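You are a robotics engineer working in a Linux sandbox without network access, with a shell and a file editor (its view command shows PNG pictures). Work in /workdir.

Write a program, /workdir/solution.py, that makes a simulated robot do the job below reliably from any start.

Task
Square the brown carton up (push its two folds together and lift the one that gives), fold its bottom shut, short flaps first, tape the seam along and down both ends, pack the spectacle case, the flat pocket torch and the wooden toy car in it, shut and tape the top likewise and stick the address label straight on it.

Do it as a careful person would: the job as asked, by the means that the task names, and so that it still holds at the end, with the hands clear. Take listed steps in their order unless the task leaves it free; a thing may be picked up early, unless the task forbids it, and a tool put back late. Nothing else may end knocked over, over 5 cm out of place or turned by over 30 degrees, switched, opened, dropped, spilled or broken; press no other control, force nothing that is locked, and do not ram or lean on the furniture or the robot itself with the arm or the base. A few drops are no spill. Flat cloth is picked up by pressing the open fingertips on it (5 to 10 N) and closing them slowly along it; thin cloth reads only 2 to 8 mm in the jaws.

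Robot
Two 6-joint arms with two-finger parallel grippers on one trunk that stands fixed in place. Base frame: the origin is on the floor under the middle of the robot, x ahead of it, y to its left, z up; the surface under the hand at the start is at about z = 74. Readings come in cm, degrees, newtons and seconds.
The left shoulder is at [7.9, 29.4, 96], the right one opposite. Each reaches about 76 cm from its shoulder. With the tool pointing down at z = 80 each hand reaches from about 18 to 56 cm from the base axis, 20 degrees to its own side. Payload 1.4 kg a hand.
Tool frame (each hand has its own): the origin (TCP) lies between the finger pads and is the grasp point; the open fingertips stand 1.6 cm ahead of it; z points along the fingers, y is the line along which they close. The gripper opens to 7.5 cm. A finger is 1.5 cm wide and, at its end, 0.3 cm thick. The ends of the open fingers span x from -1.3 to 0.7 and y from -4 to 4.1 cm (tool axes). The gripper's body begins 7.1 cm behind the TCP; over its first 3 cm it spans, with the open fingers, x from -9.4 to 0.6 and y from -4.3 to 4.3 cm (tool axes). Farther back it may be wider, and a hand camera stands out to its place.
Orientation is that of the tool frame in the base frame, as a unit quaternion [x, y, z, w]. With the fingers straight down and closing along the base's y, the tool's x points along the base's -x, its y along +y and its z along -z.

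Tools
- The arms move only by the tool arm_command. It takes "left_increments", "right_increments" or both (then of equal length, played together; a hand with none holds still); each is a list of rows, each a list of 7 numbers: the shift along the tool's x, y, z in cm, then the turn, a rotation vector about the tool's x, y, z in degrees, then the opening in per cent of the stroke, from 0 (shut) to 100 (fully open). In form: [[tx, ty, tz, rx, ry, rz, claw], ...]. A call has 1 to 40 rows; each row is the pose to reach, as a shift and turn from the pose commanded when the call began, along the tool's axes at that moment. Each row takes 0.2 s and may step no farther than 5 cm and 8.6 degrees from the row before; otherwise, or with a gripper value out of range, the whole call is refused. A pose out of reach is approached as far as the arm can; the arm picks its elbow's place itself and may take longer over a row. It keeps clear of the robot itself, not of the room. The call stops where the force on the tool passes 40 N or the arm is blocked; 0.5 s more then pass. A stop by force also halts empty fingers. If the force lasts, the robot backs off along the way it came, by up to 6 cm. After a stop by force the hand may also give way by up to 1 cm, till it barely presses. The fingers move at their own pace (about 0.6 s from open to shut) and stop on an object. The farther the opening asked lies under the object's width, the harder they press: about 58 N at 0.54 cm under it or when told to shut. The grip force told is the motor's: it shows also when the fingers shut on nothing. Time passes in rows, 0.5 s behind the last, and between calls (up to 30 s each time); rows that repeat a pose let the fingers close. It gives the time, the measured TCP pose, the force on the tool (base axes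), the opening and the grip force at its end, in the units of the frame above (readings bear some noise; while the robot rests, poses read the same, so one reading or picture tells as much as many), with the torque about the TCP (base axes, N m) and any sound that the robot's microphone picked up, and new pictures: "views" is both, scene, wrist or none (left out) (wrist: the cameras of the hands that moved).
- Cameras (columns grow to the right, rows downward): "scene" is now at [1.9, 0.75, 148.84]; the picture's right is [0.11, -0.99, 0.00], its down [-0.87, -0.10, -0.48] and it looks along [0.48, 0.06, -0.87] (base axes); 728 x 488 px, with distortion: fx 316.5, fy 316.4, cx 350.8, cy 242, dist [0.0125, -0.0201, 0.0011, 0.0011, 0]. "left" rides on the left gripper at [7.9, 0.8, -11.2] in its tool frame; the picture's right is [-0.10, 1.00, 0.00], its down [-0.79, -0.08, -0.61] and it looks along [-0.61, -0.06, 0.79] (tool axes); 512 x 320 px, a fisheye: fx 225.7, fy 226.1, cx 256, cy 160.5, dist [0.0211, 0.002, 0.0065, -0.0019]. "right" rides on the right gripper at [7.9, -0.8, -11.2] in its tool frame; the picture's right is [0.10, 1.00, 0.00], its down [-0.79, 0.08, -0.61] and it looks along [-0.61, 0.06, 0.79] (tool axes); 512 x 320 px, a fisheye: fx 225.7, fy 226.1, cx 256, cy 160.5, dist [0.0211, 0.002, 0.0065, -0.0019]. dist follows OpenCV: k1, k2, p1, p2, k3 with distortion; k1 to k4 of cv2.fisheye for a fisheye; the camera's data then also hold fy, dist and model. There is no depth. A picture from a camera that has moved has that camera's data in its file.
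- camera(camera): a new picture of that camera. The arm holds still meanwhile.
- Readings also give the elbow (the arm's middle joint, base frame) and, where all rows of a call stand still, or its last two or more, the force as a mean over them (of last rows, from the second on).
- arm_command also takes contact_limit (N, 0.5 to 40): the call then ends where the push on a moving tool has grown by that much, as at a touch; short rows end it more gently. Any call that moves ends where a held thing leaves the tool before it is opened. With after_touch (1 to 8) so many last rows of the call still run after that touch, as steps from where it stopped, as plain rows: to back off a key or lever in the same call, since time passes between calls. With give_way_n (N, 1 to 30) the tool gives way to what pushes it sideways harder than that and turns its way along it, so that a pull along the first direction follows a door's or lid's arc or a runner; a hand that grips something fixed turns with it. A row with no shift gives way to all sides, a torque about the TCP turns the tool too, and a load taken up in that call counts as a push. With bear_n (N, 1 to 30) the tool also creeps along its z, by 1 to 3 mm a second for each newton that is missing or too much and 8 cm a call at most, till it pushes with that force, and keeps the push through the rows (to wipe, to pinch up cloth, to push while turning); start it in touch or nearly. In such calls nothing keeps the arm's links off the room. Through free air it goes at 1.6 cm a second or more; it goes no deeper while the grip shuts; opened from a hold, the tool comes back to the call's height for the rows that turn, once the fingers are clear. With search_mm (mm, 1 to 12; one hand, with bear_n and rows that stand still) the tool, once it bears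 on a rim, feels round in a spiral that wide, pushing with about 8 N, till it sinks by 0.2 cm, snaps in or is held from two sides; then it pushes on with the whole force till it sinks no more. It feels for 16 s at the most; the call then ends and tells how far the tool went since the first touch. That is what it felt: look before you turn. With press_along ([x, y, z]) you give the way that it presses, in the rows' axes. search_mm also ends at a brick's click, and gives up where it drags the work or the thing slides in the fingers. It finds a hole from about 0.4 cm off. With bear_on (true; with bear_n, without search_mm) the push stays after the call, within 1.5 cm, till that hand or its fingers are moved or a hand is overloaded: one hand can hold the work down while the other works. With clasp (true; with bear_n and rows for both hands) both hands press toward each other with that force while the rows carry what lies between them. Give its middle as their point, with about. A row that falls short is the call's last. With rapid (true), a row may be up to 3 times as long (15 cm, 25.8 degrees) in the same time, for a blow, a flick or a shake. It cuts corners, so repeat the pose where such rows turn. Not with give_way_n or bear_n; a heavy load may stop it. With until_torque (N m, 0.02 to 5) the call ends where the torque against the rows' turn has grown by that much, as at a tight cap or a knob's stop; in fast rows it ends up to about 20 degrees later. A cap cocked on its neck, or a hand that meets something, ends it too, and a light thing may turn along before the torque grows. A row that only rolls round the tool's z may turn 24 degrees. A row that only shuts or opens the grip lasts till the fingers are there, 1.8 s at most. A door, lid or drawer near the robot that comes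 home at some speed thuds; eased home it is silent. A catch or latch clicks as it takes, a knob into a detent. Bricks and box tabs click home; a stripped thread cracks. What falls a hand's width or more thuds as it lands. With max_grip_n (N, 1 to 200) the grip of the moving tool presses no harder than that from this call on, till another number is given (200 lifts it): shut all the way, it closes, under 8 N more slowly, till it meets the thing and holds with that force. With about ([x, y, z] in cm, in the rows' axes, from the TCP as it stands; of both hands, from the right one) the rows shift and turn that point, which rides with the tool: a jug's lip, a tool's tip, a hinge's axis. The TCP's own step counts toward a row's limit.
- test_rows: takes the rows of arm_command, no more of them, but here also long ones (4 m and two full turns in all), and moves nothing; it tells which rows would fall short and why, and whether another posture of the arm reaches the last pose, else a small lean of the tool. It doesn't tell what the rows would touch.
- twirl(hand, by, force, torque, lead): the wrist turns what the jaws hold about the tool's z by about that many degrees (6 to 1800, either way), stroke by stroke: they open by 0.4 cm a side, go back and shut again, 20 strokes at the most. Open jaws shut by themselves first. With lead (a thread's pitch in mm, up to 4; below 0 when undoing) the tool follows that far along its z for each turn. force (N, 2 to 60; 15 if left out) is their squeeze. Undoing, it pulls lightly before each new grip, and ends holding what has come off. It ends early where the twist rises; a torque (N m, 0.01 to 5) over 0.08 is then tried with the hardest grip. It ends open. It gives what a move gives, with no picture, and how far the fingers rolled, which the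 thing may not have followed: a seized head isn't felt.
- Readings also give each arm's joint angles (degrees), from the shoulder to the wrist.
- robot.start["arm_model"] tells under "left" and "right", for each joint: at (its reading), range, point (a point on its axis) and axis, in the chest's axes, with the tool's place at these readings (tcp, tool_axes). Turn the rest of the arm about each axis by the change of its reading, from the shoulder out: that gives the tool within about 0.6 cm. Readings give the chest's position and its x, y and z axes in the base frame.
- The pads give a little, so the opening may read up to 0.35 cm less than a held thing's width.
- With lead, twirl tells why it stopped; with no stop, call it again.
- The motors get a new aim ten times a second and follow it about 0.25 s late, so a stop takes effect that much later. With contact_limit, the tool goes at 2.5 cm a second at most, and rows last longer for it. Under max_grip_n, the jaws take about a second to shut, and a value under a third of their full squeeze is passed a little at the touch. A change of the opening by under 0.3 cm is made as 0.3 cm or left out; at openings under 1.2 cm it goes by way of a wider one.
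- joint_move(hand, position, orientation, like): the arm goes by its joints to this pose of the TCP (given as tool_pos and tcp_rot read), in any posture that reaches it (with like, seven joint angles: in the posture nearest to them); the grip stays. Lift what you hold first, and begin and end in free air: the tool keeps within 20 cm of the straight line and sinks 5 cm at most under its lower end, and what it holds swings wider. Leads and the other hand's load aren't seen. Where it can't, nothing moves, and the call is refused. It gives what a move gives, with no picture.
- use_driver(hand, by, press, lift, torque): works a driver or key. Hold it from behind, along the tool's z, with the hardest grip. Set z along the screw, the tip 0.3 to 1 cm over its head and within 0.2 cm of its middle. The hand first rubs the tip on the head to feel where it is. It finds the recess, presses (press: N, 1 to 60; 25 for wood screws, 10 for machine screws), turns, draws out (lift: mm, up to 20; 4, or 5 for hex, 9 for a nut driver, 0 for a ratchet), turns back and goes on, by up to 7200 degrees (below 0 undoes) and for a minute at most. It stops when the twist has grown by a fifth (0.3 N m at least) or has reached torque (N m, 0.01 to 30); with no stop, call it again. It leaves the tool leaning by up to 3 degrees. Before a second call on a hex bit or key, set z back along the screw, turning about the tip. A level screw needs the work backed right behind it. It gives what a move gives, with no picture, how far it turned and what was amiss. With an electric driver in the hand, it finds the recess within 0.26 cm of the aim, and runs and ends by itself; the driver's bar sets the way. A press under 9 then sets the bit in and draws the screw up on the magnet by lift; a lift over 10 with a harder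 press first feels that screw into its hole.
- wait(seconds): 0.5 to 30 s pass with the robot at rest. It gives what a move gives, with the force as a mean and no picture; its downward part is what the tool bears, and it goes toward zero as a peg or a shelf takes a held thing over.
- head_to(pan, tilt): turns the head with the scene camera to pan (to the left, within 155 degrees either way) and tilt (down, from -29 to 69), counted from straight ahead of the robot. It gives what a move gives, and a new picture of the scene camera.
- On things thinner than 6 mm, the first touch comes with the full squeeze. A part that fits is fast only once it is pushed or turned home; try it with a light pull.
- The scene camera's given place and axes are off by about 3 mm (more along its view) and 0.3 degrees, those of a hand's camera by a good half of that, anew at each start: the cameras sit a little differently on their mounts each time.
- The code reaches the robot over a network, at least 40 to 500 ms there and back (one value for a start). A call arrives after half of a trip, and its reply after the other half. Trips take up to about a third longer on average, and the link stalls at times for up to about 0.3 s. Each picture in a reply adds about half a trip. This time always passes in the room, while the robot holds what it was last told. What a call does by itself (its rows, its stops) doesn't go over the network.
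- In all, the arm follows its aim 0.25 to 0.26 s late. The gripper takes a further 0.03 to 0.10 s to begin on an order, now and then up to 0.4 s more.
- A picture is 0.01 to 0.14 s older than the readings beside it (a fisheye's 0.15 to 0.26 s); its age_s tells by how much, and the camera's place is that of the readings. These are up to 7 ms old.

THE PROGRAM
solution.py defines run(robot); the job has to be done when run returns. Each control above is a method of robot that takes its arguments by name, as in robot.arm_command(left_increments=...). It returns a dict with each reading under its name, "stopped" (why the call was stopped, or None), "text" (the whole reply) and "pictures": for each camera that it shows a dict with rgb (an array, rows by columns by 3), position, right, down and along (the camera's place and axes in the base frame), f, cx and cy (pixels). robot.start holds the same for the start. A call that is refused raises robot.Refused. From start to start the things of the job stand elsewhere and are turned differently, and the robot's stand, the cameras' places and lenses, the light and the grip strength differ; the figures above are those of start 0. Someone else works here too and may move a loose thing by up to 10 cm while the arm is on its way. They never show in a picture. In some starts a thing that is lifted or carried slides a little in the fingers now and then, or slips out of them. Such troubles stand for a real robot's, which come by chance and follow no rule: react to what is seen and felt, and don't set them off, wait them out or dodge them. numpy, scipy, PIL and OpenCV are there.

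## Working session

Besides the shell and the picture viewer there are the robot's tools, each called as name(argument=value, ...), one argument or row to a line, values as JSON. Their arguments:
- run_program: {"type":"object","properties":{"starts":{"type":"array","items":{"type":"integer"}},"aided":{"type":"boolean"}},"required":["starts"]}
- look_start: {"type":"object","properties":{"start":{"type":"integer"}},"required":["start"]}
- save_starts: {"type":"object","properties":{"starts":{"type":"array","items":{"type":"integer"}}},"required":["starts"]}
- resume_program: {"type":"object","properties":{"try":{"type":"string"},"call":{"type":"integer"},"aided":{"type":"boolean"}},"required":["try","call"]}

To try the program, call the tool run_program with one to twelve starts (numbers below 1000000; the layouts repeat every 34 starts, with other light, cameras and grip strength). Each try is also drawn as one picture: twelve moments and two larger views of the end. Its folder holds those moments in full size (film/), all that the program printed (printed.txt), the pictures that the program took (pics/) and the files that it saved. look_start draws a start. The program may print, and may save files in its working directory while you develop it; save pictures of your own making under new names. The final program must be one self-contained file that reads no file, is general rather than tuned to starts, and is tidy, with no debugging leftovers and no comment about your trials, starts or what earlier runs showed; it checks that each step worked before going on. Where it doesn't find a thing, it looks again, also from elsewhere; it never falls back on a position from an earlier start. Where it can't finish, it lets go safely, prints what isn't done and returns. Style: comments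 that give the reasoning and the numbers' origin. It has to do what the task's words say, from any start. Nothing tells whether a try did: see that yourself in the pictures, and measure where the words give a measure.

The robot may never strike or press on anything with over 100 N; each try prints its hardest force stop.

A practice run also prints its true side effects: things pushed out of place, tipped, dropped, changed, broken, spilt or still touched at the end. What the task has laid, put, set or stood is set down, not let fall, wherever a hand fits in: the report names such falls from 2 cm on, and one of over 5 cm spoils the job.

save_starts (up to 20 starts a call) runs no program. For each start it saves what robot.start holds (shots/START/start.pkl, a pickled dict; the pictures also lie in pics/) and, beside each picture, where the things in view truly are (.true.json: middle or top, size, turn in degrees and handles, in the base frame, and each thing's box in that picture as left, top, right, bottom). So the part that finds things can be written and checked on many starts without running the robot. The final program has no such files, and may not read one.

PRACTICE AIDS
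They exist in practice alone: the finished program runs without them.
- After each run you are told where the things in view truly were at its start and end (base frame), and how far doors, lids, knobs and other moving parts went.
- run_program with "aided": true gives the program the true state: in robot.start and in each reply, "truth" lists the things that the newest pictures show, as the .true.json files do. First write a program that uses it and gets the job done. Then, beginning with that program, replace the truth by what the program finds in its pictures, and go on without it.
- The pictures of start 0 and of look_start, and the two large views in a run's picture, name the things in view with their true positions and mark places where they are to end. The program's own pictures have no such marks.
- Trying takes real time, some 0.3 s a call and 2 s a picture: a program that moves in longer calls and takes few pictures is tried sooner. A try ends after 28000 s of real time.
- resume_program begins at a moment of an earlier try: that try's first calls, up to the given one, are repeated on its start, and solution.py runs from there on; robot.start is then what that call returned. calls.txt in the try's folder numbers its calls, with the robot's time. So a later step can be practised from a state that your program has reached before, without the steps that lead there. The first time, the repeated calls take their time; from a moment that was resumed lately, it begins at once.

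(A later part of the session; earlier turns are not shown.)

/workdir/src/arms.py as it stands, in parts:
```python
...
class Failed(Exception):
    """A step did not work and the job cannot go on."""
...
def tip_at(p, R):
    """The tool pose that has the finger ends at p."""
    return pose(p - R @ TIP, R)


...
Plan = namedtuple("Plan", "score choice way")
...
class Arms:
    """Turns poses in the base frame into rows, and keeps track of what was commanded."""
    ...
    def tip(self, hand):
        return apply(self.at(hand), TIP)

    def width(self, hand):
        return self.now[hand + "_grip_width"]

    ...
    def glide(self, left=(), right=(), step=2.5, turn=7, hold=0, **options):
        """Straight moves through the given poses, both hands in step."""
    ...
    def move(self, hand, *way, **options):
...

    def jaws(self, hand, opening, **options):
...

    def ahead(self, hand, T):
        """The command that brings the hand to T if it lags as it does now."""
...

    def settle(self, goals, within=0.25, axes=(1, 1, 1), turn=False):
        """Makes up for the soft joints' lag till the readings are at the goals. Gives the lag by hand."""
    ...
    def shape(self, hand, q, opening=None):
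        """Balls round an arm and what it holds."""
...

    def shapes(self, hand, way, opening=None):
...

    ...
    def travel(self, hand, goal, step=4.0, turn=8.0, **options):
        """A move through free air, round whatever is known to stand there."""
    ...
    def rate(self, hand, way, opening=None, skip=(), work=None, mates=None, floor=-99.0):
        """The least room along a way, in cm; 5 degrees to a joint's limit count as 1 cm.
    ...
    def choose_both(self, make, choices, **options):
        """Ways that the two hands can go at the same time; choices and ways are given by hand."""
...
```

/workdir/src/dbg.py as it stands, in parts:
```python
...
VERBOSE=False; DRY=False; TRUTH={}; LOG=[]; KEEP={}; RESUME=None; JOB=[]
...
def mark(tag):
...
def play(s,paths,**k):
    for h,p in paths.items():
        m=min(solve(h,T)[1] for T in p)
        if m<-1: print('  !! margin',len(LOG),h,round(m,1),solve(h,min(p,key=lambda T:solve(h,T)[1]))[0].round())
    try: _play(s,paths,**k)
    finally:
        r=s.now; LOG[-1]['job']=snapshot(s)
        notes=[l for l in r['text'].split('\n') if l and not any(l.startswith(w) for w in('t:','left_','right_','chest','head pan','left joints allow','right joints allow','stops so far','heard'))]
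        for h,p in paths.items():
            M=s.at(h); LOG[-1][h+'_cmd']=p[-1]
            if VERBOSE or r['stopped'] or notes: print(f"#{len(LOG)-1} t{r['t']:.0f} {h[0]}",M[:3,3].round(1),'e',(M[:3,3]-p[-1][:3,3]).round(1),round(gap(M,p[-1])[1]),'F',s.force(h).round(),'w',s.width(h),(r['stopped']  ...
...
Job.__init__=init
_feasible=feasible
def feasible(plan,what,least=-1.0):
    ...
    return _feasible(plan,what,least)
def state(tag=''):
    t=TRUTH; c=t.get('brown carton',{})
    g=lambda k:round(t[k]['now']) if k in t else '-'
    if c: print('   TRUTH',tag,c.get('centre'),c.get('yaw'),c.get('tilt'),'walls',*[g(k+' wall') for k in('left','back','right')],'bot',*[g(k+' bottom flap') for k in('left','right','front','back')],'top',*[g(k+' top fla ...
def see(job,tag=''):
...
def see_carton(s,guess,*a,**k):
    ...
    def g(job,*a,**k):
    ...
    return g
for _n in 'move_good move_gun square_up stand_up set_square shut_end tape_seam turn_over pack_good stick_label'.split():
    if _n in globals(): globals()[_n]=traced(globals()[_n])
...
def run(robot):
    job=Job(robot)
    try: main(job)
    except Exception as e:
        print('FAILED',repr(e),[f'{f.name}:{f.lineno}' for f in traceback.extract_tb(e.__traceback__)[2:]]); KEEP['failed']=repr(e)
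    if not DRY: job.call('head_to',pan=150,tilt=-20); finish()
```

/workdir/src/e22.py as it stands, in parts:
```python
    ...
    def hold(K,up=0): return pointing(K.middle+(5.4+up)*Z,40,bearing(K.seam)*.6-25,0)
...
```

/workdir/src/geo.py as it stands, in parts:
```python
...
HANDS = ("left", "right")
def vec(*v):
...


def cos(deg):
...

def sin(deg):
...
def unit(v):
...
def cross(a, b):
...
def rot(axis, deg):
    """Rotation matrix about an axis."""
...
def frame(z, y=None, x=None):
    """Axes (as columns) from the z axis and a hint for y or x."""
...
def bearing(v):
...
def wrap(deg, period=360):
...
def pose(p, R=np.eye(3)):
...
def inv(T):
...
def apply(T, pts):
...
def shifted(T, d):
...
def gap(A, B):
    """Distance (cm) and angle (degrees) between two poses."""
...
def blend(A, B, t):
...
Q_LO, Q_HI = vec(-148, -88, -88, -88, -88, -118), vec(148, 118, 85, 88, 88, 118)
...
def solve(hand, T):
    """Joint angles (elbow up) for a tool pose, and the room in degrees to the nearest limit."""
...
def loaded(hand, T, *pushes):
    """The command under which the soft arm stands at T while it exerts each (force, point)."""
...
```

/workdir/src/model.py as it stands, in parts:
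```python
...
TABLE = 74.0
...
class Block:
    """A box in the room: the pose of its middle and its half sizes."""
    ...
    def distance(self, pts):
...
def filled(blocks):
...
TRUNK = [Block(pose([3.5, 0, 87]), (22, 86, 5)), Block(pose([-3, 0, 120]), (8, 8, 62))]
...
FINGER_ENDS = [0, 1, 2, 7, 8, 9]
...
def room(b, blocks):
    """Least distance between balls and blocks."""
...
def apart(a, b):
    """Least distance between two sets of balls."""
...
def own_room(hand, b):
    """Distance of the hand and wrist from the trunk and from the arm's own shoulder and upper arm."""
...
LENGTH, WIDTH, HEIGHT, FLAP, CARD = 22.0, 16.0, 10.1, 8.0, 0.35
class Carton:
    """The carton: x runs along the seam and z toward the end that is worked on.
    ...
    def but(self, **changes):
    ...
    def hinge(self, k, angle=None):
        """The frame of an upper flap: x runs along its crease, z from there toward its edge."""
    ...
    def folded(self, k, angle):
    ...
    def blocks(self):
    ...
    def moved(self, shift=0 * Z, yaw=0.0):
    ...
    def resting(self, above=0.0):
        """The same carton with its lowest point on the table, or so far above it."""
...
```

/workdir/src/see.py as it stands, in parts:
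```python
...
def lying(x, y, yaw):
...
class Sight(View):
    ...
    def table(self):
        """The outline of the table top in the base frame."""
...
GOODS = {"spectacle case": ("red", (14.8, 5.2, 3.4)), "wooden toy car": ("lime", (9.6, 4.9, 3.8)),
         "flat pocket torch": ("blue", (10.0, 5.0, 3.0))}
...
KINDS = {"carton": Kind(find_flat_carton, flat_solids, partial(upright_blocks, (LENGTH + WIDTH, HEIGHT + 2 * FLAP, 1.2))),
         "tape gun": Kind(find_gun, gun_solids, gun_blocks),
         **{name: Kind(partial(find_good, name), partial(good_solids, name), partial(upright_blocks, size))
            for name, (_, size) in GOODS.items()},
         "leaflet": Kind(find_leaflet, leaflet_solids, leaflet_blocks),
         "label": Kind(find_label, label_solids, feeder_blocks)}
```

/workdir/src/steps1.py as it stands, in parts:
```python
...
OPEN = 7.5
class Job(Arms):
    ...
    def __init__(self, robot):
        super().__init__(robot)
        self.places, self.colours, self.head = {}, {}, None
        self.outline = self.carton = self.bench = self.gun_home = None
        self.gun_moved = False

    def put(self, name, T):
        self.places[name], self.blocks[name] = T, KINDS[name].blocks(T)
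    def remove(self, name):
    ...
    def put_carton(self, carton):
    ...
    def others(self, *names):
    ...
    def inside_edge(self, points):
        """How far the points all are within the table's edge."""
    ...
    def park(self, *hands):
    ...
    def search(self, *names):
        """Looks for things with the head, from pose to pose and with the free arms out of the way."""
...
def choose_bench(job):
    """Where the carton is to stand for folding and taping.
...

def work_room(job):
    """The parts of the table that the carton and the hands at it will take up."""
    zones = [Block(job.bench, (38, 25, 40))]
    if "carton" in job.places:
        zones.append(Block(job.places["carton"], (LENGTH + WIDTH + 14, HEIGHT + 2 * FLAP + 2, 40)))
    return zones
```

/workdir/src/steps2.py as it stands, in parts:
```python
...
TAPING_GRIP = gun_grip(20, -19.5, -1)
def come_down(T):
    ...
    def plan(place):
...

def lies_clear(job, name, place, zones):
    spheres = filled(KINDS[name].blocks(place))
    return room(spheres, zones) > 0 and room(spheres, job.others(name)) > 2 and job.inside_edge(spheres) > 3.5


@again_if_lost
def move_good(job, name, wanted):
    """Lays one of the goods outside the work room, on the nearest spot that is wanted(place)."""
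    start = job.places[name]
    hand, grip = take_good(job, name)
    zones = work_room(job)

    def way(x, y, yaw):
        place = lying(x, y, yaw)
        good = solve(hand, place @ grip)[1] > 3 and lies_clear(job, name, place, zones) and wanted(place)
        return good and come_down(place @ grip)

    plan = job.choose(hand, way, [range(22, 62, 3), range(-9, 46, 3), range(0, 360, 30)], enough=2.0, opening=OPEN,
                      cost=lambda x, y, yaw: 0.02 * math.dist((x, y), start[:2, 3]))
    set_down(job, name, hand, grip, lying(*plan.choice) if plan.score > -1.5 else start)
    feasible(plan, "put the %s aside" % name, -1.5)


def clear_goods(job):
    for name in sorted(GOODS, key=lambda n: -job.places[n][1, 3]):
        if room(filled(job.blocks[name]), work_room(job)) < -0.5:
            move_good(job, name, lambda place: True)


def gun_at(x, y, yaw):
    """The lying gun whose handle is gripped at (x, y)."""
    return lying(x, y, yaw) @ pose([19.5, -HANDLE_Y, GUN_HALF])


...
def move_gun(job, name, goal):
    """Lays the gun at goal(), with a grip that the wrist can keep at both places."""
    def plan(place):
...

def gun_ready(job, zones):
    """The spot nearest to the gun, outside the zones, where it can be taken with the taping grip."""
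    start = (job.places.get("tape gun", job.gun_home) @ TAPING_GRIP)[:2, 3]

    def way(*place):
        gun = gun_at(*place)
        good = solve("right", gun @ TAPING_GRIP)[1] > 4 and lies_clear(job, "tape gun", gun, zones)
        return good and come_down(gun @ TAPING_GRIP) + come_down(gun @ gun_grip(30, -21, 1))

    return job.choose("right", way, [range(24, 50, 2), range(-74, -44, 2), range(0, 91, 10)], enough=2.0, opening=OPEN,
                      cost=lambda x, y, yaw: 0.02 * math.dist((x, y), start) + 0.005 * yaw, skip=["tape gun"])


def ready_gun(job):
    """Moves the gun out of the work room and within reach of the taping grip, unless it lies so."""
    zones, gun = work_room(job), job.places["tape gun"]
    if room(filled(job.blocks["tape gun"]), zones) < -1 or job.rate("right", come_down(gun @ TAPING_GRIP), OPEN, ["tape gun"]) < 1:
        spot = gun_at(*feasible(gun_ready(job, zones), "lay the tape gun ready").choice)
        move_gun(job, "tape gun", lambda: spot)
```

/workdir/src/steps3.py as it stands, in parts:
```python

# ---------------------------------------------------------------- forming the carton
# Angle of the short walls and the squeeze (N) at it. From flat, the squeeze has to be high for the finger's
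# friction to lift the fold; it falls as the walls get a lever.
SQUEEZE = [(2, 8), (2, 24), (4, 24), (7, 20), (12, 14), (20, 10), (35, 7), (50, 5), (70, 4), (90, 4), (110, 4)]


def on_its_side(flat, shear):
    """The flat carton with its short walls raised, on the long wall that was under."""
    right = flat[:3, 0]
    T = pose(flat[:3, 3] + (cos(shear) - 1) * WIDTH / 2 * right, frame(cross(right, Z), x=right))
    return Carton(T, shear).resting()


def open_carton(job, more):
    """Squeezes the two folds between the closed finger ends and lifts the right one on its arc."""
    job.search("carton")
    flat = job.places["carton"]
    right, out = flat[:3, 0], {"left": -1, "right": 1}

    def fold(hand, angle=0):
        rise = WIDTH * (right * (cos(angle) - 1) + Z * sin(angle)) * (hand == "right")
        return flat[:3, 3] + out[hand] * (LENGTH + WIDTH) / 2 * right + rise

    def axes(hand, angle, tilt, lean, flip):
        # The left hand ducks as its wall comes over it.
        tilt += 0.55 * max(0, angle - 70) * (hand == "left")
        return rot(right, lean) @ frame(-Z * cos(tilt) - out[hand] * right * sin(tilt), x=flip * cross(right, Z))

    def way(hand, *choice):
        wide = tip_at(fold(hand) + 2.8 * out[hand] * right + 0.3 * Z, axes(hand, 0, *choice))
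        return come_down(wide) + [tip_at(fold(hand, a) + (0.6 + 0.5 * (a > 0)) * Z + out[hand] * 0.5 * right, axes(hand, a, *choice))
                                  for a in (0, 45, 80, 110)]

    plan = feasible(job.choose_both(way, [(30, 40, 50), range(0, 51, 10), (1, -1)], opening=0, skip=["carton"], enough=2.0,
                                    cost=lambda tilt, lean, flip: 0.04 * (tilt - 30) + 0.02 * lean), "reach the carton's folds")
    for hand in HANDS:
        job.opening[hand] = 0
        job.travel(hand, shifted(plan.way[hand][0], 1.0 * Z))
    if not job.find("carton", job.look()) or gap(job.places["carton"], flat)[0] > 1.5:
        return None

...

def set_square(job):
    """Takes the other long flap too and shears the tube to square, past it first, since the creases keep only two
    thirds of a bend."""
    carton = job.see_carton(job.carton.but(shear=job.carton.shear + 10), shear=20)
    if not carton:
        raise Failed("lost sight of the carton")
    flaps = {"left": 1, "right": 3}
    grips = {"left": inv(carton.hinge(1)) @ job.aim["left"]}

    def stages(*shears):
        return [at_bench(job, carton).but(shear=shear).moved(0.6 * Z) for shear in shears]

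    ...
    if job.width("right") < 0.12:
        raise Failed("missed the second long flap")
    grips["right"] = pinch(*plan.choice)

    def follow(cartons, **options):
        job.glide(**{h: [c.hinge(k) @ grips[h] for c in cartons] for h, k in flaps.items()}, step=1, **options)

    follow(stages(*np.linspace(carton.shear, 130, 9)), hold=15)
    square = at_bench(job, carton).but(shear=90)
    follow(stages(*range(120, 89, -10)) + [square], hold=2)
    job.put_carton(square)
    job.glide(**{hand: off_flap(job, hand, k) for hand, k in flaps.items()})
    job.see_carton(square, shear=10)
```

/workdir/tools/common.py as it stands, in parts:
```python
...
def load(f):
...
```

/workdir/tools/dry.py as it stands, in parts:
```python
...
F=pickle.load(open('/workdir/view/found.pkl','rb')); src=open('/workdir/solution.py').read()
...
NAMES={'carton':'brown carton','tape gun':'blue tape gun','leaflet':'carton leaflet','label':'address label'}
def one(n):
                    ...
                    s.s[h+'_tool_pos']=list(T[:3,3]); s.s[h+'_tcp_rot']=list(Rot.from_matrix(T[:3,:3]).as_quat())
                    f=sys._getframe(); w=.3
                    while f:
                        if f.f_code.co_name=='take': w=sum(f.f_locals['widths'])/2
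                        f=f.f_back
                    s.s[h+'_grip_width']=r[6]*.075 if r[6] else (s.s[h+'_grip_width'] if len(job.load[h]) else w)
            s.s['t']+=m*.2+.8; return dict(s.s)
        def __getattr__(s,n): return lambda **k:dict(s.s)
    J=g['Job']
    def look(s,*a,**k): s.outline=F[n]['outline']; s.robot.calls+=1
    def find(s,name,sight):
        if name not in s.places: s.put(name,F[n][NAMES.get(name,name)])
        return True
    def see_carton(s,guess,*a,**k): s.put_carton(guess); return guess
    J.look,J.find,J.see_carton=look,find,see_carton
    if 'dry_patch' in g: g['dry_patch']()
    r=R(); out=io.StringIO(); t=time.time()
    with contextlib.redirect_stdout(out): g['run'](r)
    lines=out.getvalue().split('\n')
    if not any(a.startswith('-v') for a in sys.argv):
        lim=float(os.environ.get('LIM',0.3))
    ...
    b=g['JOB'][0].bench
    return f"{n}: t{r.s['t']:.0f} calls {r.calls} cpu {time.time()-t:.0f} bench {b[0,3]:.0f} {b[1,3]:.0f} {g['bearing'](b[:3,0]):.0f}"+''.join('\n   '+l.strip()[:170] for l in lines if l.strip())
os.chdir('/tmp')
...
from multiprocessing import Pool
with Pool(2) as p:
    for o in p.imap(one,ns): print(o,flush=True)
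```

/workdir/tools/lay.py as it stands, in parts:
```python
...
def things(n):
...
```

```bash
cd /workdir; python3 - <<'E'
s=open('src/dbg.py').read()
old=s[s.index('_feasible=feasible'):s.index("def state(")]
new='''WHY={}
def why(s,hand,way,opening=None,skip=(),work=None,mates=None,**k):
    out=[]; held=len(s.load[hand])
    for i,(T,w) in enumerate(zip(way,np.broadcast_to(opening,len(way)))):
        q,m=solve(hand,T); j=np.minimum(q-Q_LO,Q_HI-q); out.append((m/5,i,'q%d=%d'%(j.argmin(),q[j.argmin()]) if j.min()<=m+1e-6 else 'reach'))
        b=s.shape(hand,q,w); rest=np.delete(b[held:],FINGER_ENDS,0); ids=np.delete(np.arange(len(b)-held),FINGER_ENDS)
        for n,ks in s.blocks.items():
            if n not in skip: out.append((room(b,ks),i,n))
        out.append((own_room(hand,b),i,'own')); out.append((2.5*((rest[:,2]-rest[:,3]).min()-TABLE),i,'table'))
        for n,blk in enumerate(work[i] if work else()):
            d=blk.distance(rest[:,:3])-rest[:,3]; out.append((2.5*d.min(),i,'work%d/ball%d'%(n,ids[d.argmin()])))
        if mates: out.append((apart(b,mates[i]),i,'mate'))
    return '%s %s@%d=%.1f'%(hand[0],*min(out)[:0:-1],min(out)[0])
_choose=Arms.choose
def choose(s,hand,make,choices,cost=None,enough=3.0,**k):
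    p=_choose(s,hand,make,choices,cost,enough,**k)
    if p.way: WHY[id(p.way)]=(p.way,why(s,hand,p.way,**k))
    return p
Arms.choose=choose
_feasible=feasible
def feasible(plan,what,least=-1.0):
    ways=plan.way.values() if isinstance(plan.way,dict) else [plan.way]
    if VERBOSE or DRY or plan.score<0: print('  plan',what,round(float(plan.score),1),tuple(plan.choice.values()) if isinstance(plan.choice,dict) else plan.choice,*[WHY.get(id(w),'--')[1] for w in ways])
    return _feasible(plan,what,least)
'''
open('src/dbg.py','w').write(s.replace(old,new))
E
./build e30; ./py tools/dry.py
```

```text
0: t65 calls 27 cpu 1 bench 46 -20 -55
   plan stand the carton up -3.8 (45, 3, -60, -1) l own@0=-2.8
   FAILED Failed('found no way to stand the carton up') ['g:1492', 'stand_up:1334', 'feasible:1474', 'feasible:437']
1: t129 calls 51 cpu 1 bench 46 -20 -55
   plan reach the carton's folds -0.8 ((30, 0, 1), (30, 20, 1)) l flat pocket torch@5=0.4 r tape gun@1=-0.4
   plan stand the carton up -0.0 (35, 6, -60, -1) l reach@8=0.9
2: t52 calls 28 cpu 1 bench 46 -20 -55
   plan reach the carton's folds -4.1 ((30, 0, 1), (30, 30, 1)) l label@5=-4.1 r tape gun@1=0.5
   FAILED Failed("found no way to reach the carton's folds") ['g:1492', 'square_up:1282', 'open_carton:1240', 'feasible:1474', 'feasible:437']
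3: t104 calls 39 cpu 1 bench 46 -20 -55
   plan stand the carton up -0.7 (35, 6, -60, -1) l reach@8=0.2
4: t65 calls 27 cpu 1 bench 46 -20 -55
   plan stand the carton up -3.8 (45, 3, -60, -1) l own@0=-2.8
   FAILED Failed('found no way to stand the carton up') ['g:1492', 'stand_up:1334', 'feasible:1474', 'feasible:437']
5: t152 calls 62 cpu 2 bench 47 -20 -55
   plan stand the carton up -0.2 (5, 6, -60, -1) l reach@8=0.1
6: t44 calls 15 cpu 1 bench 45 -22 -55
   !! margin 11 right -1.9 [-38.  37. -19.  90.  25. -38.]
   plan stand the carton up -3.8 (45, 3, -60, -1) l own@0=-2.8
   FAILED Failed('found no way to stand the carton up') ['g:1492', 'stand_up:1334', 'feasible:1474', 'feasible:437']
7: t33 calls 16 cpu 0 bench 47 -20 -55
   plan reach the carton's folds -4.7 ((30, 0, -1), (30, 40, -1)) l flat pocket torch@5=3.1 r q5=137@5=-3.9
   FAILED Failed("found no way to reach the carton's folds") ['g:1492', 'square_up:1282', 'open_carton:1240', 'feasible:1474', 'feasible:437']
8: t130 calls 51 cpu 2 bench 47 -20 -55
   plan reach the flat pocket torch 0.2 (1, 30, 0, -12) l carton@1=1.7
   plan stand the carton up -0.3 (5, 6, -60, -1) l reach@8=-0.0
9: t42 calls 15 cpu 1 bench 41 -20 -55
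   plan reach the carton's folds -0.4 ((30, 0, 1), (30, 0, 1)) l wooden toy car@5=-0.4 r tape gun@1=2.4
   plan stand the carton up -4.1 (25, 3, -45, -1) l own@0=-3.5
   FAILED Failed('found no way to stand the carton up') ['g:1492', 'stand_up:1334', 'feasible:1474', 'feasible:437']
10: t32 calls 16 cpu 0 bench 47 -20 -55
   plan reach the carton's folds -3.2 ((30, 40, 1), (30, 0, 1)) l wooden toy car@5=-2.4 r q3=68@4=3.8
   FAILED Failed("found no way to reach the carton's folds") ['g:1492', 'square_up:1282', 'open_carton:1240', 'feasible:1474', 'feasible:437']
11: t56 calls 28 cpu 0 bench 47 -20 -55
   plan reach the carton's folds -2.3 ((30, 30, 1), (30, 10, 1)) l wooden toy car@5=-1.7 r tape gun@1=2.8
   FAILED Failed("found no way to reach the carton's folds") ['g:1492', 'square_up:1282', 'open_carton:1240', 'feasible:1474', 'feasible:437']
12: t68 calls 27 cpu 1 bench 38 -20 -55
   !! margin 22 right -5.5 [-24.  46. -35.  94.  28. -47.]
   plan stand the carton up -3.5 (45, 0, -60, -1) l work7/ball26@1=-2.6
   FAILED Failed('found no way to stand the carton up') ['g:1492', 'stand_up:1334', 'feasible:1474', 'feasible:437']
13: t32 calls 16 cpu 1 bench 46 -20 -55
   plan reach the carton's folds -2.1 ((30, 10, 1), (30, 40, 1)) l flat pocket torch@5=0.4 r tape gun@1=-1.3
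   FAILED Failed("found no way to reach the carton's folds") ['g:1492', 'square_up:1282', 'open_carton:1240', 'feasible:1474', 'feasible:437']
14: t110 calls 40 cpu 2 bench 47 -20 -55
   plan stand the carton up 0.0 (5, 6, -60, -1) l q3=-86@0=0.3
15: t75 calls 27 cpu 1 bench 46 -20 -55
   plan stand the carton up -2.7 (45, 6, -60, -1) l own@0=-1.6
   FAILED Failed('found no way to stand the carton up') ['g:1492', 'stand_up:1334', 'feasible:1474', 'feasible:437']multiprocessing.pool.RemoteTraceback: 
"""
Traceback (most recent call last):
  File "/workdir/tools/dry.py", line 41, in one
    lines=[l for l in lines if l.startswith(('FAILED','  !!')) or l.startswith('  plan') and float(l.split('(')[0].split('{')[0].replace('None','').split()[-1])<lim]
                                                                                             ~~~~~^^^^^^^^^^^^^^^^^^^^^^^^^^^^^^^^^^^^^^^^^^^^^^^^^^^^^^^^^^^^^^
ValueError: could not convert string to float: '-'
"""

The above exception was the direct cause of the following exception:

Traceback (most recent call last):
  File "/workdir/tools/dry.py", line 48, in <module>
    for o in p.imap(one,ns): print(o,flush=True)
             ~~~~~~^^^^^^^^
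ValueError: could not convert string to float: '-'
```

```bash
cd /workdir; python3 - <<'E'
s=open('src/steps3.py').read()
i=s.index('def set_square')
tail=s[i:]
head='''

# ---------------------------------------------------------------- forming the carton
# Angle of the short walls and the squeeze (N) at it. From flat, the squeeze has to be high for the finger's
# friction to lift the fold; it falls as the walls get a lever. Past 100 degrees a wall would meet the left hand.
SQUEEZE = [(2, 24), (4, 24), (7, 20), (12, 14), (20, 10), (35, 7), (50, 5), (70, 4), (90, 4), (102, 4)]
SPRUNG = 38  # about where the walls spring back to
OUTWARD = {"left": -1, "right": 1}


def on_its_side(flat, shear):
    """The flat carton with its short walls raised, on the long wall that was under."""
    right = flat[:3, 0]
    T = pose(flat[:3, 3] + (cos(shear) - 1) * WIDTH / 2 * right, frame(cross(right, Z), x=right))
    return Carton(T, shear).resting()


def at_fold(hand, flat, slope, angle=2, force=0.0, outside=0.0, height=0.7):
    """The closed finger ends against a fold, pressing toward the other one. The right fold rises with the angle.

    The hand's slope is its tilt away from the carton, its lean toward the robot and its roll.
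    """
    tilt, lean, roll = slope
    out = OUTWARD[hand] * flat[:3, 0]
    p = flat[:3, 3] + ((LENGTH + WIDTH) / 2 + outside) * out + height * Z
    push = -force * cos(angle / 2) * out
    if hand == "right":
        p = p + WIDTH * (out * (cos(angle) - cos(2)) + Z * (sin(angle) - sin(2)))
        push = force * unit(flat[:3, 3] - (LENGTH + WIDTH) / 2 * out + height * Z - p)
    else:
        tilt += 0.25 * max(0, angle - 70)
    R = rot(flat[:3, 0], lean) @ frame(-Z * cos(tilt) - out * sin(tilt), x=-flat[:3, 1]) @ rot(Z, roll)
    return loaded(hand, tip_at(p, R), (push, p))


def folds_plan(job, flats, stages, skip=()):
    """Slopes with which both hands can follow the flat carton through these places and then these stages."""
    def way(hand, *slope):
        if all(solve(hand, at_fold(hand, flats[-1], slope, *stage))[1] > 2 for stage in stages):
            return (come_down(at_fold(hand, flats[0], slope, outside=2.8))
                    + [at_fold(hand, flat, slope) for flat in flats]
                    + [at_fold(hand, flats[-1], slope, angle) for angle, _ in stages])

    return job.choose_both(way, [(30, 20, 40), range(0, 51, 10), (0, -30, 30, 180, 150, -150)], opening=0, enough=2.0,
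                           cost=lambda tilt, lean, roll: 0.05 * abs(tilt - 30) + 0.015 * lean + 0.02 * abs(wrap(roll, 180)),
                           skip=["carton", *skip])


def feel_table(job, plan):
    """Brings the finger ends down beside the folds and gives the height that they read on the table.

    Gives None instead if the carton turns out to have been moved.
    """
    flat = job.places["carton"]
    for hand in HANDS:
        job.opening[hand] = 0
        job.travel(hand, shifted(plan.way[hand][0], Z))
    if not job.find("carton", job.look()) or max(np.divide(gap(job.places["carton"], flat), (1.2, 4))) > 1:
        return None
    job.glide(**{h: [job.ahead(h, shifted(plan.way[h][1], -1.4 * Z))] for h in HANDS}, step=1, hold=2)
    return {h: job.tip(h)[2] - TABLE for h in HANDS}


def leave_folds(job, flat):
    job.glide(**{h: [shifted(job.aim[h], d * OUTWARD[h] * flat[:3, 0] + up * Z) for d, up in ((3, 1), (4, 8))] for h in HANDS})


def slide_way(flat, goal):
    return [blend(flat, goal, t) for t in np.linspace(0, 1, 5)]


def slide_carton(job, goal):
    """Slides the flat carton along the table between the finger ends."""
    flats = slide_way(job.places["carton"], goal)
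    plan = feasible(folds_plan(job, flats, [(2, 6)]), "slide the carton", -2.5)
    height = feel_table(job, plan)
    if height:
        job.glide(**{h: [at_fold(h, flat, plan.choice[h], 2, force, height=height[h] + 0.1)
                         for flat, force in zip(flats[:1] + flats + flats[-1:], [0] + [6] * len(flats) + [0])]
                     for h in HANDS}, step=1)
        leave_folds(job, goal)


def open_carton(job, more):
    """Squeezes the two folds together and lifts the right one on its arc. Gives the carton as it is then seen."""
    flat = job.places["carton"]
    plan = feasible(folds_plan(job, [flat], SQUEEZE[::3]), "reach the carton's folds", -2.5)
    height = feel_table(job, plan)
    if not height:
        return None
    # The finger ends have to meet the folds within a millimetre or two: the left one low, the right one at the
    # fold that stands a little off the table.
    height = {"left": height["left"] + 0.25, "right": height["right"] + 0.9}
    goals = {h: at_fold(h, flat, plan.choice[h], outside=1.8, height=height[h]) for h in HANDS}
    job.glide(**{h: [T] for h, T in goals.items()}, step=1)
    lag, outside = job.settle(goals, 0.06, axes=Z), dict.fromkeys(HANDS, 0)

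    def follow(stages, **options):
        job.glide(**{h: [at_fold(h, flat, plan.choice[h], *stage, outside[h], height[h] + lag[h][2]) for stage in stages]
                     for h in HANDS}, **options)

    follow([(2, 0), (2, 8)], step=0.6, hold=1)
    outside.update({h: OUTWARD[h] * apply(inv(flat), job.tip(h))[0] - (LENGTH + WIDTH) / 2 for h in HANDS})
    follow([(angle, force + more * (force > 15)) for angle, force in SQUEEZE], step=1, hold=10)
    follow([(90, 3), (70, 2), (50, 1), (SPRUNG, 0)], step=1.5)
    leave_folds(job, flat)
    return job.see_carton(on_its_side(flat @ pose((outside["right"] - outside["left"]) / 2 * X), SPRUNG), shear=36)


def choose_opening_place(job):
    """The nearest place for the flat carton from which it can be opened and stood up, were the loose things away.

    Reserves the room that all this takes.
    """
    flat, loose, best = job.places["carton"], ["tape gun", *GOODS], (-99, None, None)
    places = [lying(*p) for p in itertools.product(range(38, 53, 3), range(-30, -13, 4), (-90, -80, -70))]
    places.sort(key=lambda T: gap(T, lying(47, -20, -80)) @ vec(1, 0.2) + 0.3 * gap(T, flat)[0])
    for place in [flat] + places:
        flats = slide_way(flat, place)
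        spheres = np.vstack([filled(KINDS["carton"].blocks(T)) for T in flats])
        if place is not flat and room(spheres[-len(spheres) // 5:], job.others("carton", *loose)) < 2:
            continue
        cartons = carton_way(job, on_its_side(place, SPRUNG), loose)
        plans = [Plan(0, None, {"left": []})._replace(score=stand_plan(job, cartons, loose).score)]
        for args in [([place], SQUEEZE[::3])] + [(flats, [(2, 6)])] * (place is not flat):
            if min(plan.score for plan in plans) > best[0]:
                plans.append(folds_plan(job, *args, loose))
        score = min(plan.score for plan in plans)
        if score > best[0]:
            hands = [b for plan in plans for hand, way in plan.way.items() for b in job.shapes(hand, way, 0)]
            best = (score, place, np.vstack([spheres, *hands, *[filled(c.blocks()) for c in cartons]]))
        if score > 0.3:
            break
    if best[1] is None:
        raise Failed("found no place to open the carton")
    job.reserved = best[2][best[2][:, 2] - best[2][:, 3] < TABLE + 8]
    return best[1]


def square_up(job):
    tries = 0
    for _ in range(9):
        place = choose_opening_place(job)
        if not make_room(job):
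            if gap(place, job.places["carton"])[0] > 0.01:
                slide_carton(job, place)
            else:
                carton = open_carton(job, 3 * tries)
                if carton and carton.shear > 18:
                    job.reserved = job.reserved[:0]
                    return
                tries += 1
            job.remove("carton")
            job.search("carton")
    raise Failed("the carton did not open")


def pinch(along, slant, flip, reach=5.8):
    """The hand on a flap, in the flap's frame. With a slant of 90 it comes along the crease."""
    return pose([along, 0, reach], frame(vec(sin(slant), 0, -cos(slant)), y=flip * Y))


def at_bench(job, carton, shear):
    """The carton on the bench. However it is sheared, its far wall is in the same place."""
    carton = carton.but(T=job.bench, shear=shear)
    return carton.moved((job.bench[:3, 1] - carton.across) * WIDTH / 2).resting()


def carton_way(job, start, skip=()):
    """Poses of the carton from lying to standing on the bench, on the way that keeps farthest from other things."""
    goal = at_bench(job, start, start.shear)
    yaw = wrap(bearing(goal.seam) - bearing(start.seam))
    upright = pose(start.middle, goal.moved(yaw=-yaw).T[:3, :3])

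    def way(lift, late_shift, late_turn):
        found = []
        for t in np.linspace(0, 1, 9):
            carton = start.but(T=blend(start.T, upright, min(1, 1.15 * t)))
            carton = carton.moved((goal.middle - start.middle) * t ** late_shift, yaw * t ** late_turn)
            found.append(carton.resting(lift * min(1, 8 * t, 8 * (1 - t))))
        return found

    best = (-99, None)
    for choice in itertools.product((1.5, 5), (0.6, 1, 2), (0.6, 1, 2)):
        cartons = way(*choice)
        free = room(np.vstack([filled(c.blocks()) for c in cartons[1:-1]]), job.others("carton", *skip) + TRUNK)
        best = max(best, (free, cartons), key=lambda entry: entry[0])
        if free > 1.5:
            break
    return best[1]


def stand_plan(job, cartons, skip=()):
    """The flap bends outward as far as the hand must point down to take it, and keeps a third of that bend."""
    start = cartons[0]

    def way(bend, *choice):
        held = [c.hinge(1, -bend * max(0.35, 1 - i / 3)) @ pinch(*choice) for i, c in enumerate(cartons)]
        level = pose((start.hinge(1, 0) @ pinch(*choice))[:3, 3], held[0][:3, :3])
        return [shifted(level, 6 * start.axis), level] + held

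    work = [start.blocks()] * 2 + [c.blocks()[:4] + c.blocks()[5:] for c in cartons]
    return job.choose("left", way, [range(5, 46, 10), (0, 3, 6), range(-60, 16, 15), (1, -1)], work=work,
                      opening=[OPEN] * 2 + [2] * len(cartons), skip=["carton", *skip], enough=2.0,
                      cost=lambda bend, along, slant, flip: 0.02 * bend + 0.03 * along)


def stand_up(job):
    """Takes the lying carton by its upper long flap and stands it on the bench. The left hand keeps hold."""
    for _ in range(4):
        start = job.carton
        cartons = carton_way(job, start)
        plan = feasible(stand_plan(job, cartons), "stand the carton up", -2)
        job.opening["left"] = OPEN
        job.travel("left", plan.way[0])
        if not job.see_carton(start, shear=6):
            raise Failed("lost sight of the carton")
        if gap(job.carton.T, start.T)[0] > 1.5:
            continue
        job.move("left", *plan.way[1:3], step=1.5)
        job.jaws("left", 0)
        if job.width("left") > 0.12:
            job.move("left", *plan.way[3:], step=1.5, turn=4, hold=1)
            job.put_carton(cartons[-1].folded(1, -0.35 * plan.choice[0]))
            return
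        job.jaws("left", OPEN)
        job.move("left", *plan.way[1::-1])
    raise Failed("cannot get hold of the carton's flap")


def off_flap(job, hand, k, opening=3.5):
    """The way from a pinch to just beyond the flap's edge, once the jaws are open."""
    job.jaws(hand, opening)
    return [shifted(job.aim[hand], 6 * job.carton.hinge(k)[:3, 2])]


'''
tail=tail.replace('''        return [at_bench(job, carton).but(shear=shear).moved(0.6 * Z) for shear in shears]''','''        return [at_bench(job, carton, shear).moved(0.6 * Z - 5 * max(0, -cos(shear)) * job.bench[:3, 0]) for shear in shears]''').replace("square = at_bench(job, carton).but(shear=90)","square = at_bench(job, carton, 90)")
open('src/steps3.py','w').write(head+tail)

s=open('src/steps1.py').read()
i=s.index('def work_room')
s=s[:i]+'''def bench_room(job):
    """The part of the table that the carton takes up at the bench, with room for shearing it and for the tape gun."""
    return Block(job.bench @ pose(-1.5 * X), (41, 23, 40))
'''
s=s.replace("        self.gun_moved = False\n","        self.gun_moved = False\n        self.reserved = np.zeros((0, 4))  # balls round what the coming moves will sweep over\n")
open('src/steps1.py','w').write(s)

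s=open('src/steps2.py').read()
old=s[s.index('def lies_clear'):s.index('@again_if_lost\ndef move_good')]
s=s.replace(old,'''def out_of_the_way(job, name, place):
    """How far a thing at this place is from the room that the work needs."""
    spheres = filled(KINDS[name].blocks(place))
    free = room(spheres, [bench_room(job)])
    return min(free, apart(spheres, job.reserved) - 1) if len(job.reserved) and free > -9 else free


def lies_clear(job, name, place):
    spheres = filled(KINDS[name].blocks(place))
    return room(spheres, job.others(name)) > 2 and job.inside_edge(spheres) > 3 and out_of_the_way(job, name, place) > 1.5


''')
s=s.replace("    zones = work_room(job)\n","").replace("lies_clear(job, name, place, zones)","lies_clear(job, name, place)").replace('"tape gun", gun, zones)','"tape gun", gun)')
old=s[s.index('def clear_goods'):s.index('def gun_at')]
s=s.replace(old,'')
old=s[s.index('def ready_gun'):]
s=s.replace(old,'''def ready_gun(job):
    """Moves the gun out of the way and within reach of the taping grip, unless it lies so."""
    gun = job.places["tape gun"]
    if out_of_the_way(job, "tape gun", gun) < 0 or job.rate("right", come_down(gun @ TAPING_GRIP), OPEN, ["tape gun"]) < 0.6:
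        spot = gun_at(*feasible(gun_ready(job), "lay the tape gun ready").choice)
        move_gun(job, "tape gun", lambda: spot)


def make_room(job):
    """Moves aside the loose things that are in the way. Tells whether there were any."""
    names = [name for name in [*GOODS, "tape gun"] if name in job.places and out_of_the_way(job, name, job.places[name]) < 0]
    for name in sorted(names, key=lambda n: -job.places[n][1, 3]):
        if name in GOODS:
            move_good(job, name, lambda place: True)
        else:
            ready_gun(job)
    return bool(names)
''').replace("def gun_ready(job, zones):","def gun_ready(job):").replace("outside the zones,","out of the way,")
open('src/steps2.py','w').write(s)
s=open('src/dbg.py').read()
s=s.replace("*[WHY.get(id(w),'--')[1] for w in ways])","*[WHY.get(id(w),'--')[1] for w in ways])").replace("print('  plan',what,round(float(plan.score),1),","print('  plan',round(float(plan.score),1),what,")
s=s.replace("'move_good move_gun square_up","'move_good move_gun slide_carton square_up")
open('src/dbg.py','w').write(s)
s=open('tools/dry.py').read()
s=s.replace("float(l.split('(')[0].split('{')[0].replace('None','').split()[-1])","float(l.split()[1])")
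s=s.replace("        if name not in s.places: s.put(name,F[n][NAMES.get(name,name)])","        if name not in s.places: s.put(name,slid[-1] if name=='carton' and slid else F[n][NAMES.get(name,name)])")
s=s.replace("    J=g['Job']\n","    J=g['Job']; slid=[]; _sl=g['slide_carton']\n    g['slide_carton']=lambda job,goal:(_sl(job,goal),slid.append(goal))\n")
s=s.replace('''bench {b[0,3]:.0f} {b[1,3]:.0f} {g['bearing'](b[:3,0]):.0f}"''','''bench {b[0,3]:.0f} {b[1,3]:.0f} {g['bearing'](b[:3,0]):.0f} moves {out.getvalue().count('== moved')}"+''.join(f" slid {T[0,3]:.0f} {T[1,3]:.0f} {g['bearing'](T[:3,0]):.0f}" for T in slid)''')
open('tools/dry.py','w').write(s)
E
cat > src/e30.py <<'E'
def main(job):
    job.search(*KINDS); job.bench=choose_bench(job); mark('survey')
    square_up(job); job.park('right'); stand_up(job); set_square(job); see(job,'end')
    job.park('left'); ready_gun(job)
E
./build e30; time LIM=0 ./py tools/dry.py
```

```text
0: t152 calls 59 cpu 3 bench 46 -20 -55 moves 2 slid 47 -18 -80
   !! margin 27 right -5.8 [-22.  78. -73.  94.  30. -37.]
   !! margin 29 right -1.0 [-25.  74. -69.  87.  29. -35.]
   plan -0.5 hold both long flaps (4, 15, -1) r q3=89@0=-0.2
   !! margin 44 right -1.2 [ 37.  20. -18.  89. -15. -88.]
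1: t127 calls 50 cpu 2 bench 46 -20 -55 moves 2
   plan -0.5 hold both long flaps (4, 15, -1) r q3=89@0=-0.2
   !! margin 37 right -1.2 [ 37.  20. -18.  89. -15. -88.]
2: t186 calls 68 cpu 29 bench 46 -20 -55 moves 2 slid 50 -26 -80 slid 47 -26 -70
   plan -1.9 slide the carton ((20, 20, 0), (30, 30, 0)) l label@1=-1.1 r reach@0=2.2
   !! margin 27 right -4.8 [-32.  81. -76.  87.  41. -51.]
   !! margin 29 right -1.3 [-35.  75. -71.  86.  39. -48.]
   !! margin 34 right -7.3 [-32.  82. -76.  89.  48. -65.]
   !! margin 36 right -1.3 [-35.  77. -71.  87.  45. -61.]
   plan -0.5 hold both long flaps (4, 15, -1) r q3=89@0=-0.2
   !! margin 51 right -1.2 [ 37.  20. -18.  89. -15. -88.]
3: t109 calls 39 cpu 1 bench 46 -20 -55 moves 1
   plan -0.5 hold both long flaps (4, 15, -1) r q3=89@0=-0.2
   !! margin 17 right -1.2 [ 37.  20. -18.  89. -15. -88.]
4: t168 calls 59 cpu 4 bench 46 -20 -55 moves 2 slid 47 -22 -70
   !! margin 27 right -7.0 [-26.  81. -76.  90.  41. -56.]
   !! margin 29 right -1.3 [-29.  76. -72.  87.  39. -53.]
   plan -0.5 hold both long flaps (4, 15, -1) r q3=89@0=-0.2
   !! margin 44 right -1.2 [ 37.  20. -18.  89. -15. -88.]
5: t150 calls 61 cpu 2 bench 47 -20 -55 moves 3
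   plan -0.6 hold both long flaps (4, 15, -1) r q3=89@0=-0.3
   !! margin 37 right -1.7 [ 36.  22. -21.  90. -15. -89.]
6: t120 calls 37 cpu 11 bench 45 -22 -55 moves 0 slid 44 -30 -80
   !! margin 7 right -9.4 [-37.  80. -76.  97.  34. -56.]
   !! margin 9 right -5.1 [-37.  80. -76.  93.  34. -56.]
   plan -0.7 stand the carton up (45, 3, -60, -1) l own@0=0.3
   plan -0.2 hold both long flaps (4, 30, 1) r q3=87@0=0.1
   plan -2.5 move the tape gun (40, -21, -1) r reach@0=-2.1
   FAILED Failed('found no way to move the tape gun') ['ready_gun:1202', 'g:1582', 'repeated:1091', 'move_gun:1180', 'take_gun:1164', 'take:1049', 'noted:1162', 'plan:1178',
7: t162 calls 59 cpu 45 bench 47 -20 -55 moves 2 slid 47 -26 -70
   plan -1.0 slide the carton ((30, 0, 0), (30, 30, 180)) l flat pocket torch@1=2.1 r q3=90@0=-0.5
   !! margin 24 right -4.5 [-25.  86. -76.  92.  40. 112.]
   !! margin 25 right -2.8 [-25.  87. -75.  91.  40. 112.]
   !! margin 26 right -1.7 [-24.  94. -76.  84.  40. 112.]
   plan -0.6 hold both long flaps (4, 15, -1) r q3=89@0=-0.3
   !! margin 44 right -1.7 [ 36.  22. -21.  90. -15. -89.]
8: t125 calls 50 cpu 1 bench 47 -20 -55 moves 2
   plan -0.6 hold both long flaps (4, 15, -1) r q3=89@0=-0.3
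   !! margin 27 right -1.7 [ 36.  22. -21.  90. -15. -89.]
9: t155 calls 59 cpu 13 bench 41 -20 -55 moves 2 slid 41 -14 -80
   plan -1.5 stand the carton up (45, 3, -45, -1) l own@0=-0.5
   plan -0.3 hold both long flaps (4, 15, -1) r q3=88@0=-0.0
   !! margin 42 left -7.6 [-39.  59. -76.  65. -22.   1.]
   !! margin 43 left -1.5 [-36.  57. -74.  65. -22.   1.]
10: t129 calls 50 cpu 2 bench 47 -20 -55 moves 2
   plan -0.6 hold both long flaps (4, 15, -1) r q3=89@0=-0.3
   !! margin 27 right -1.7 [ 36.  22. -21.  90. -15. -89.]
   plan -0.4 move the tape gun (40, -21, -1) r reach@1=0.0
11: t152 calls 61 cpu 2 bench 47 -20 -55 moves 3
   plan -0.6 hold both long flaps (4, 15, -1) r q3=89@0=-0.3
   !! margin 37 right -1.7 [ 36.  22. -21.  90. -15. -89.]
12: t44 calls 14 cpu 1 bench 38 -20 -55 moves 0
   plan -3.3 stand the carton up (45, 0, -45, -1) l own@0=-2.4
   FAILED Failed('found no way to stand the carton up') ['g:1582', 'stand_up:1426', 'feasible:1564', 'feasible:437']
13: t140 calls 61 cpu 2 bench 46 -20 -55 moves 3
   plan -0.5 hold both long flaps (4, 15, -1) r q3=89@0=-0.2
   !! margin 47 right -1.2 [ 37.  20. -18.  89. -15. -88.]
14: t113 calls 39 cpu 1 bench 47 -20 -55 moves 1
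   plan -0.6 hold both long flaps (4, 15, -1) r q3=89@0=-0.3
   !! margin 17 right -1.7 [ 36.  22. -21.  90. -15. -89.]
15: t184 calls 70 cpu 3 bench 46 -20 -55 moves 3 slid 47 -22 -80
   plan -0.5 hold both long flaps (4, 15, -1) r q3=89@0=-0.2
   !! margin 44 right -1.2 [ 37.  20. -18.  89. -15. -88.]
16: t42 calls 25 cpu 1 bench 46 -20 -55 moves 2
   plan -0.3 reach the flat pocket torch (-1, 30, 3, -12) l reach@0=2.4
   plan -99.0 lay the tape gun ready None -
   FAILED Failed('found no way to lay the tape gun ready') ['g:1582', 'square_up:1357', 'make_room:1212', 'ready_gun:1201', 'feasible:1564', 'feasible:437']
17: t173 calls 70 cpu 3 bench 46 -20 -55 moves 3 slid 47 -22 -80
   plan -0.5 hold both long flaps (4, 15, -1) r q3=89@0=-0.2
   !! margin 54 right -1.2 [ 37.  20. -18.  89. -15. -88.]
18: t131 calls 50 cpu 2 bench 47 -20 -55 moves 2
   plan -0.6 hold both long flaps (4, 15, -1) r q3=89@0=-0.3
   !! margin 37 right -1.7 [ 36.  22. -21.  90. -15. -89.]
19: t136 calls 48 cpu 3 bench 46 -20 -55 moves 1 slid 47 -22 -80
   plan -0.5 hold both long flaps (4, 15, -1) r q3=89@0=-0.2
   !! margin 34 right -1.2 [ 37.  20. -18.  89. -15. -88.]
20: t110 calls 39 cpu 1 bench 46 -20 -55 moves 1
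   plan -0.5 hold both long flaps (4, 15, -1) r q3=89@0=-0.2
   !! margin 27 right -1.2 [ 37.  20. -18.  89. -15. -88.]
21: t110 calls 39 cpu 1 bench 46 -20 -55 moves 1
   plan -0.5 hold both long flaps (4, 15, -1) r q3=89@0=-0.2
   !! margin 27 right -1.2 [ 37.  20. -18.  89. -15. -88.]
22: t170 calls 60 cpu 16 bench 45 -26 -55 moves 2 slid 44 -26 -70
   !! margin 18 right -6.8 [-32.  81. -76.  95.  41. -63.]
   !! margin 20 right -1.4 [-34.  77. -72.  87.  39. -60.]
   plan -1.5 stand the carton up (45, 3, -60, -1) l reach@7=-0.5
   !! margin 34 left -2.5 [-54.  65. -76.  40.   1.  11.]
   !! margin 43 left -6.0 [-41.  64. -76.  43. -20.  -7.]
   !! margin 44 left -1.5 [-38.  63. -74.  44. -20.  -6.]
23: t146 calls 48 cpu 3 bench 46 -20 -55 moves 1 slid 47 -22 -70
   !! margin 17 right -7.0 [-26.  81. -76.  90.  41. -56.]
   !! margin 19 right -1.3 [-29.  76. -72.  87.  39. -53.]
   plan -0.5 hold both long flaps (4, 15, -1) r q3=89@0=-0.2
   !! margin 34 right -1.2 [ 37.  20. -18.  89. -15. -88.]
   plan -5.4 move the tape gun (50, -21, 1) r reach@0=-4.9
   FAILED Failed('found no way to move the tape gun') ['ready_gun:1202', 'g:1582', 'repeated:1091', 'move_gun:1180', 'take_gun:1164', 'take:1049', 'noted:1162', 'plan:1178',
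24: t137 calls 51 cpu 3 bench 47 -20 -55 moves 2
   plan -0.6 hold both long flaps (4, 15, -1) r q3=89@0=-0.3
   !! margin 28 right -1.7 [ 36.  22. -21.  90. -15. -89.]
25: t201 calls 81 cpu 11 bench 44 -20 -55 moves 4 slid 41 -14 -70
   plan -1.5 stand the carton up (45, 6, -45, -1) l own@0=-0.4
   plan -0.4 hold both long flaps (4, 15, -1) r q3=88@0=-0.1
   !! margin 62 left -6.2 [-36.  59. -76.  66. -24.   3.]
   !! margin 63 left -1.4 [-33.  57. -74.  66. -24.   3.]
26: t40 calls 20 cpu 6 bench 46 -20 -55 moves 1
   FAILED Failed('found no free way for the right arm') ['g:1582', 'square_up:1357', 'make_room:1210', 'g:1582', 'repeated:1091', 'move_good:1149', 'set_down:1079', 'travel:
27: t126 calls 50 cpu 2 bench 46 -20 -55 moves 2
   plan -0.5 hold both long flaps (4, 15, -1) r q3=89@0=-0.2
   !! margin 27 right -1.2 [ 37.  20. -18.  89. -15. -88.]
28: t152 calls 59 cpu 8 bench 45 -20 -55 moves 2 slid 47 -26 -90
   plan -0.4 hold both long flaps (4, 15, -1) r q3=88@0=-0.2
29: t155 calls 59 cpu 3 bench 46 -20 -55 moves 2 slid 47 -22 -80
   plan -0.5 hold both long flaps (4, 15, -1) r q3=89@0=-0.2
   !! margin 44 right -1.2 [ 37.  20. -18.  89. -15. -88.]
30: t161 calls 59 cpu 3 bench 46 -20 -55 moves 2 slid 47 -22 -80
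   plan -0.5 hold both long flaps (4, 15, -1) r q3=89@0=-0.2
   !! margin 44 right -1.2 [ 37.  20. -18.  89. -15. -88.]
31: t46 calls 25 cpu 7 bench 43 -20 -55 moves 1
   plan -99.0 put the flat pocket torch aside None -
   FAILED Failed('found no way to put the flat pocket torch aside') ['g:1582', 'square_up:1357', 'make_room:1210', 'g:1582', 'repeated:1091', 'move_good:1150', 'feasible:156
32: t152 calls 62 cpu 2 bench 46 -20 -55 moves 3
   plan -0.5 hold both long flaps (4, 15, -1) r q3=89@0=-0.2
   !! margin 37 right -1.2 [ 37.  20. -18.  89. -15. -88.]
33: t175 calls 70 cpu 16 bench 43 -20 -55 moves 3 slid 44 -18 -90
   plan -0.3 hold both long flaps (4, 15, -1) r q3=88@0=-0.1
real	1m53.601s
user	3m33.559s
sys	0m0.303s
```

```bash
cd /workdir; python3 - <<'E'
s=open('src/steps3.py').read()
s=s.replace("if all(solve(hand, at_fold(hand, flats[-1], slope, *stage))[1] > 2 for stage in stages):","if all(solve(hand, at_fold(hand, flat, slope, *stage))[1] > 2 for flat in flats for stage in stages):")
open('src/steps3.py','w').write(s)
s=open('tools/dry.py').read()
i=s.index("with Pool(2)")
s=s[:i]+'''import re,collections
agg=collections.OrderedDict(); heads=[]
with Pool(2) as p:
    for n,o in zip(ns,p.imap(one,ns)):
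        if any(a.startswith('-v') for a in sys.argv): print(o,flush=True); continue
        L=o.split('\\n'); heads.append(re.sub(r' calls \\d+| bench| t\\d+','',L[0]))
        for l in L[1:]:
            l=l.strip()
            if l.startswith('plan'): w=l.split(); key=' '.join(w[2:]).split(' (')[0]+' '+' '.join(re.findall(r'[lr] [a-zA-Z0-9/ =-]+@\\d+',l.split(')')[-1])); key=re.sub(r'=-?\\d+','',key); v=w[1]
            elif l.startswith('!!'): w=l.split(); key='margin '+w[3]+' '+w[-1]; v=w[4]
            else: key=l.split(" ['")[0][:90]+' '+l.split(" ['")[-1][-50:]; v=''
            agg.setdefault(key,[]).append(f'{n}:{v}' if v else str(n))
if '-h' in sys.argv: print(' | '.join(heads))
for k,v in agg.items(): print(k,'=>',' '.join(v[:8]),f'(+{len(v)-8})' if len(v)>8 else '')
'''
open('tools/dry.py','w').write(s)
s=open('src/dbg.py').read()
s=s.replace("solve(h,min(p,key=lambda T:solve(h,T)[1]))[0].round())","solve(h,min(p,key=lambda T:solve(h,T)[1]))[0].round(),[f.name for f in traceback.extract_stack() if f.name not in('play','glide','move','jaws','follow','travel','settle')][-1])")
s=s.replace("traceback.extract_tb(e.__traceback__)[2:]]","traceback.extract_tb(e.__traceback__)[2:] if f.name not in('g','repeated','feasible','play','glide','move')]")
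open('src/dbg.py','w').write(s)
E
./build e30
```

```text
(no output)
```

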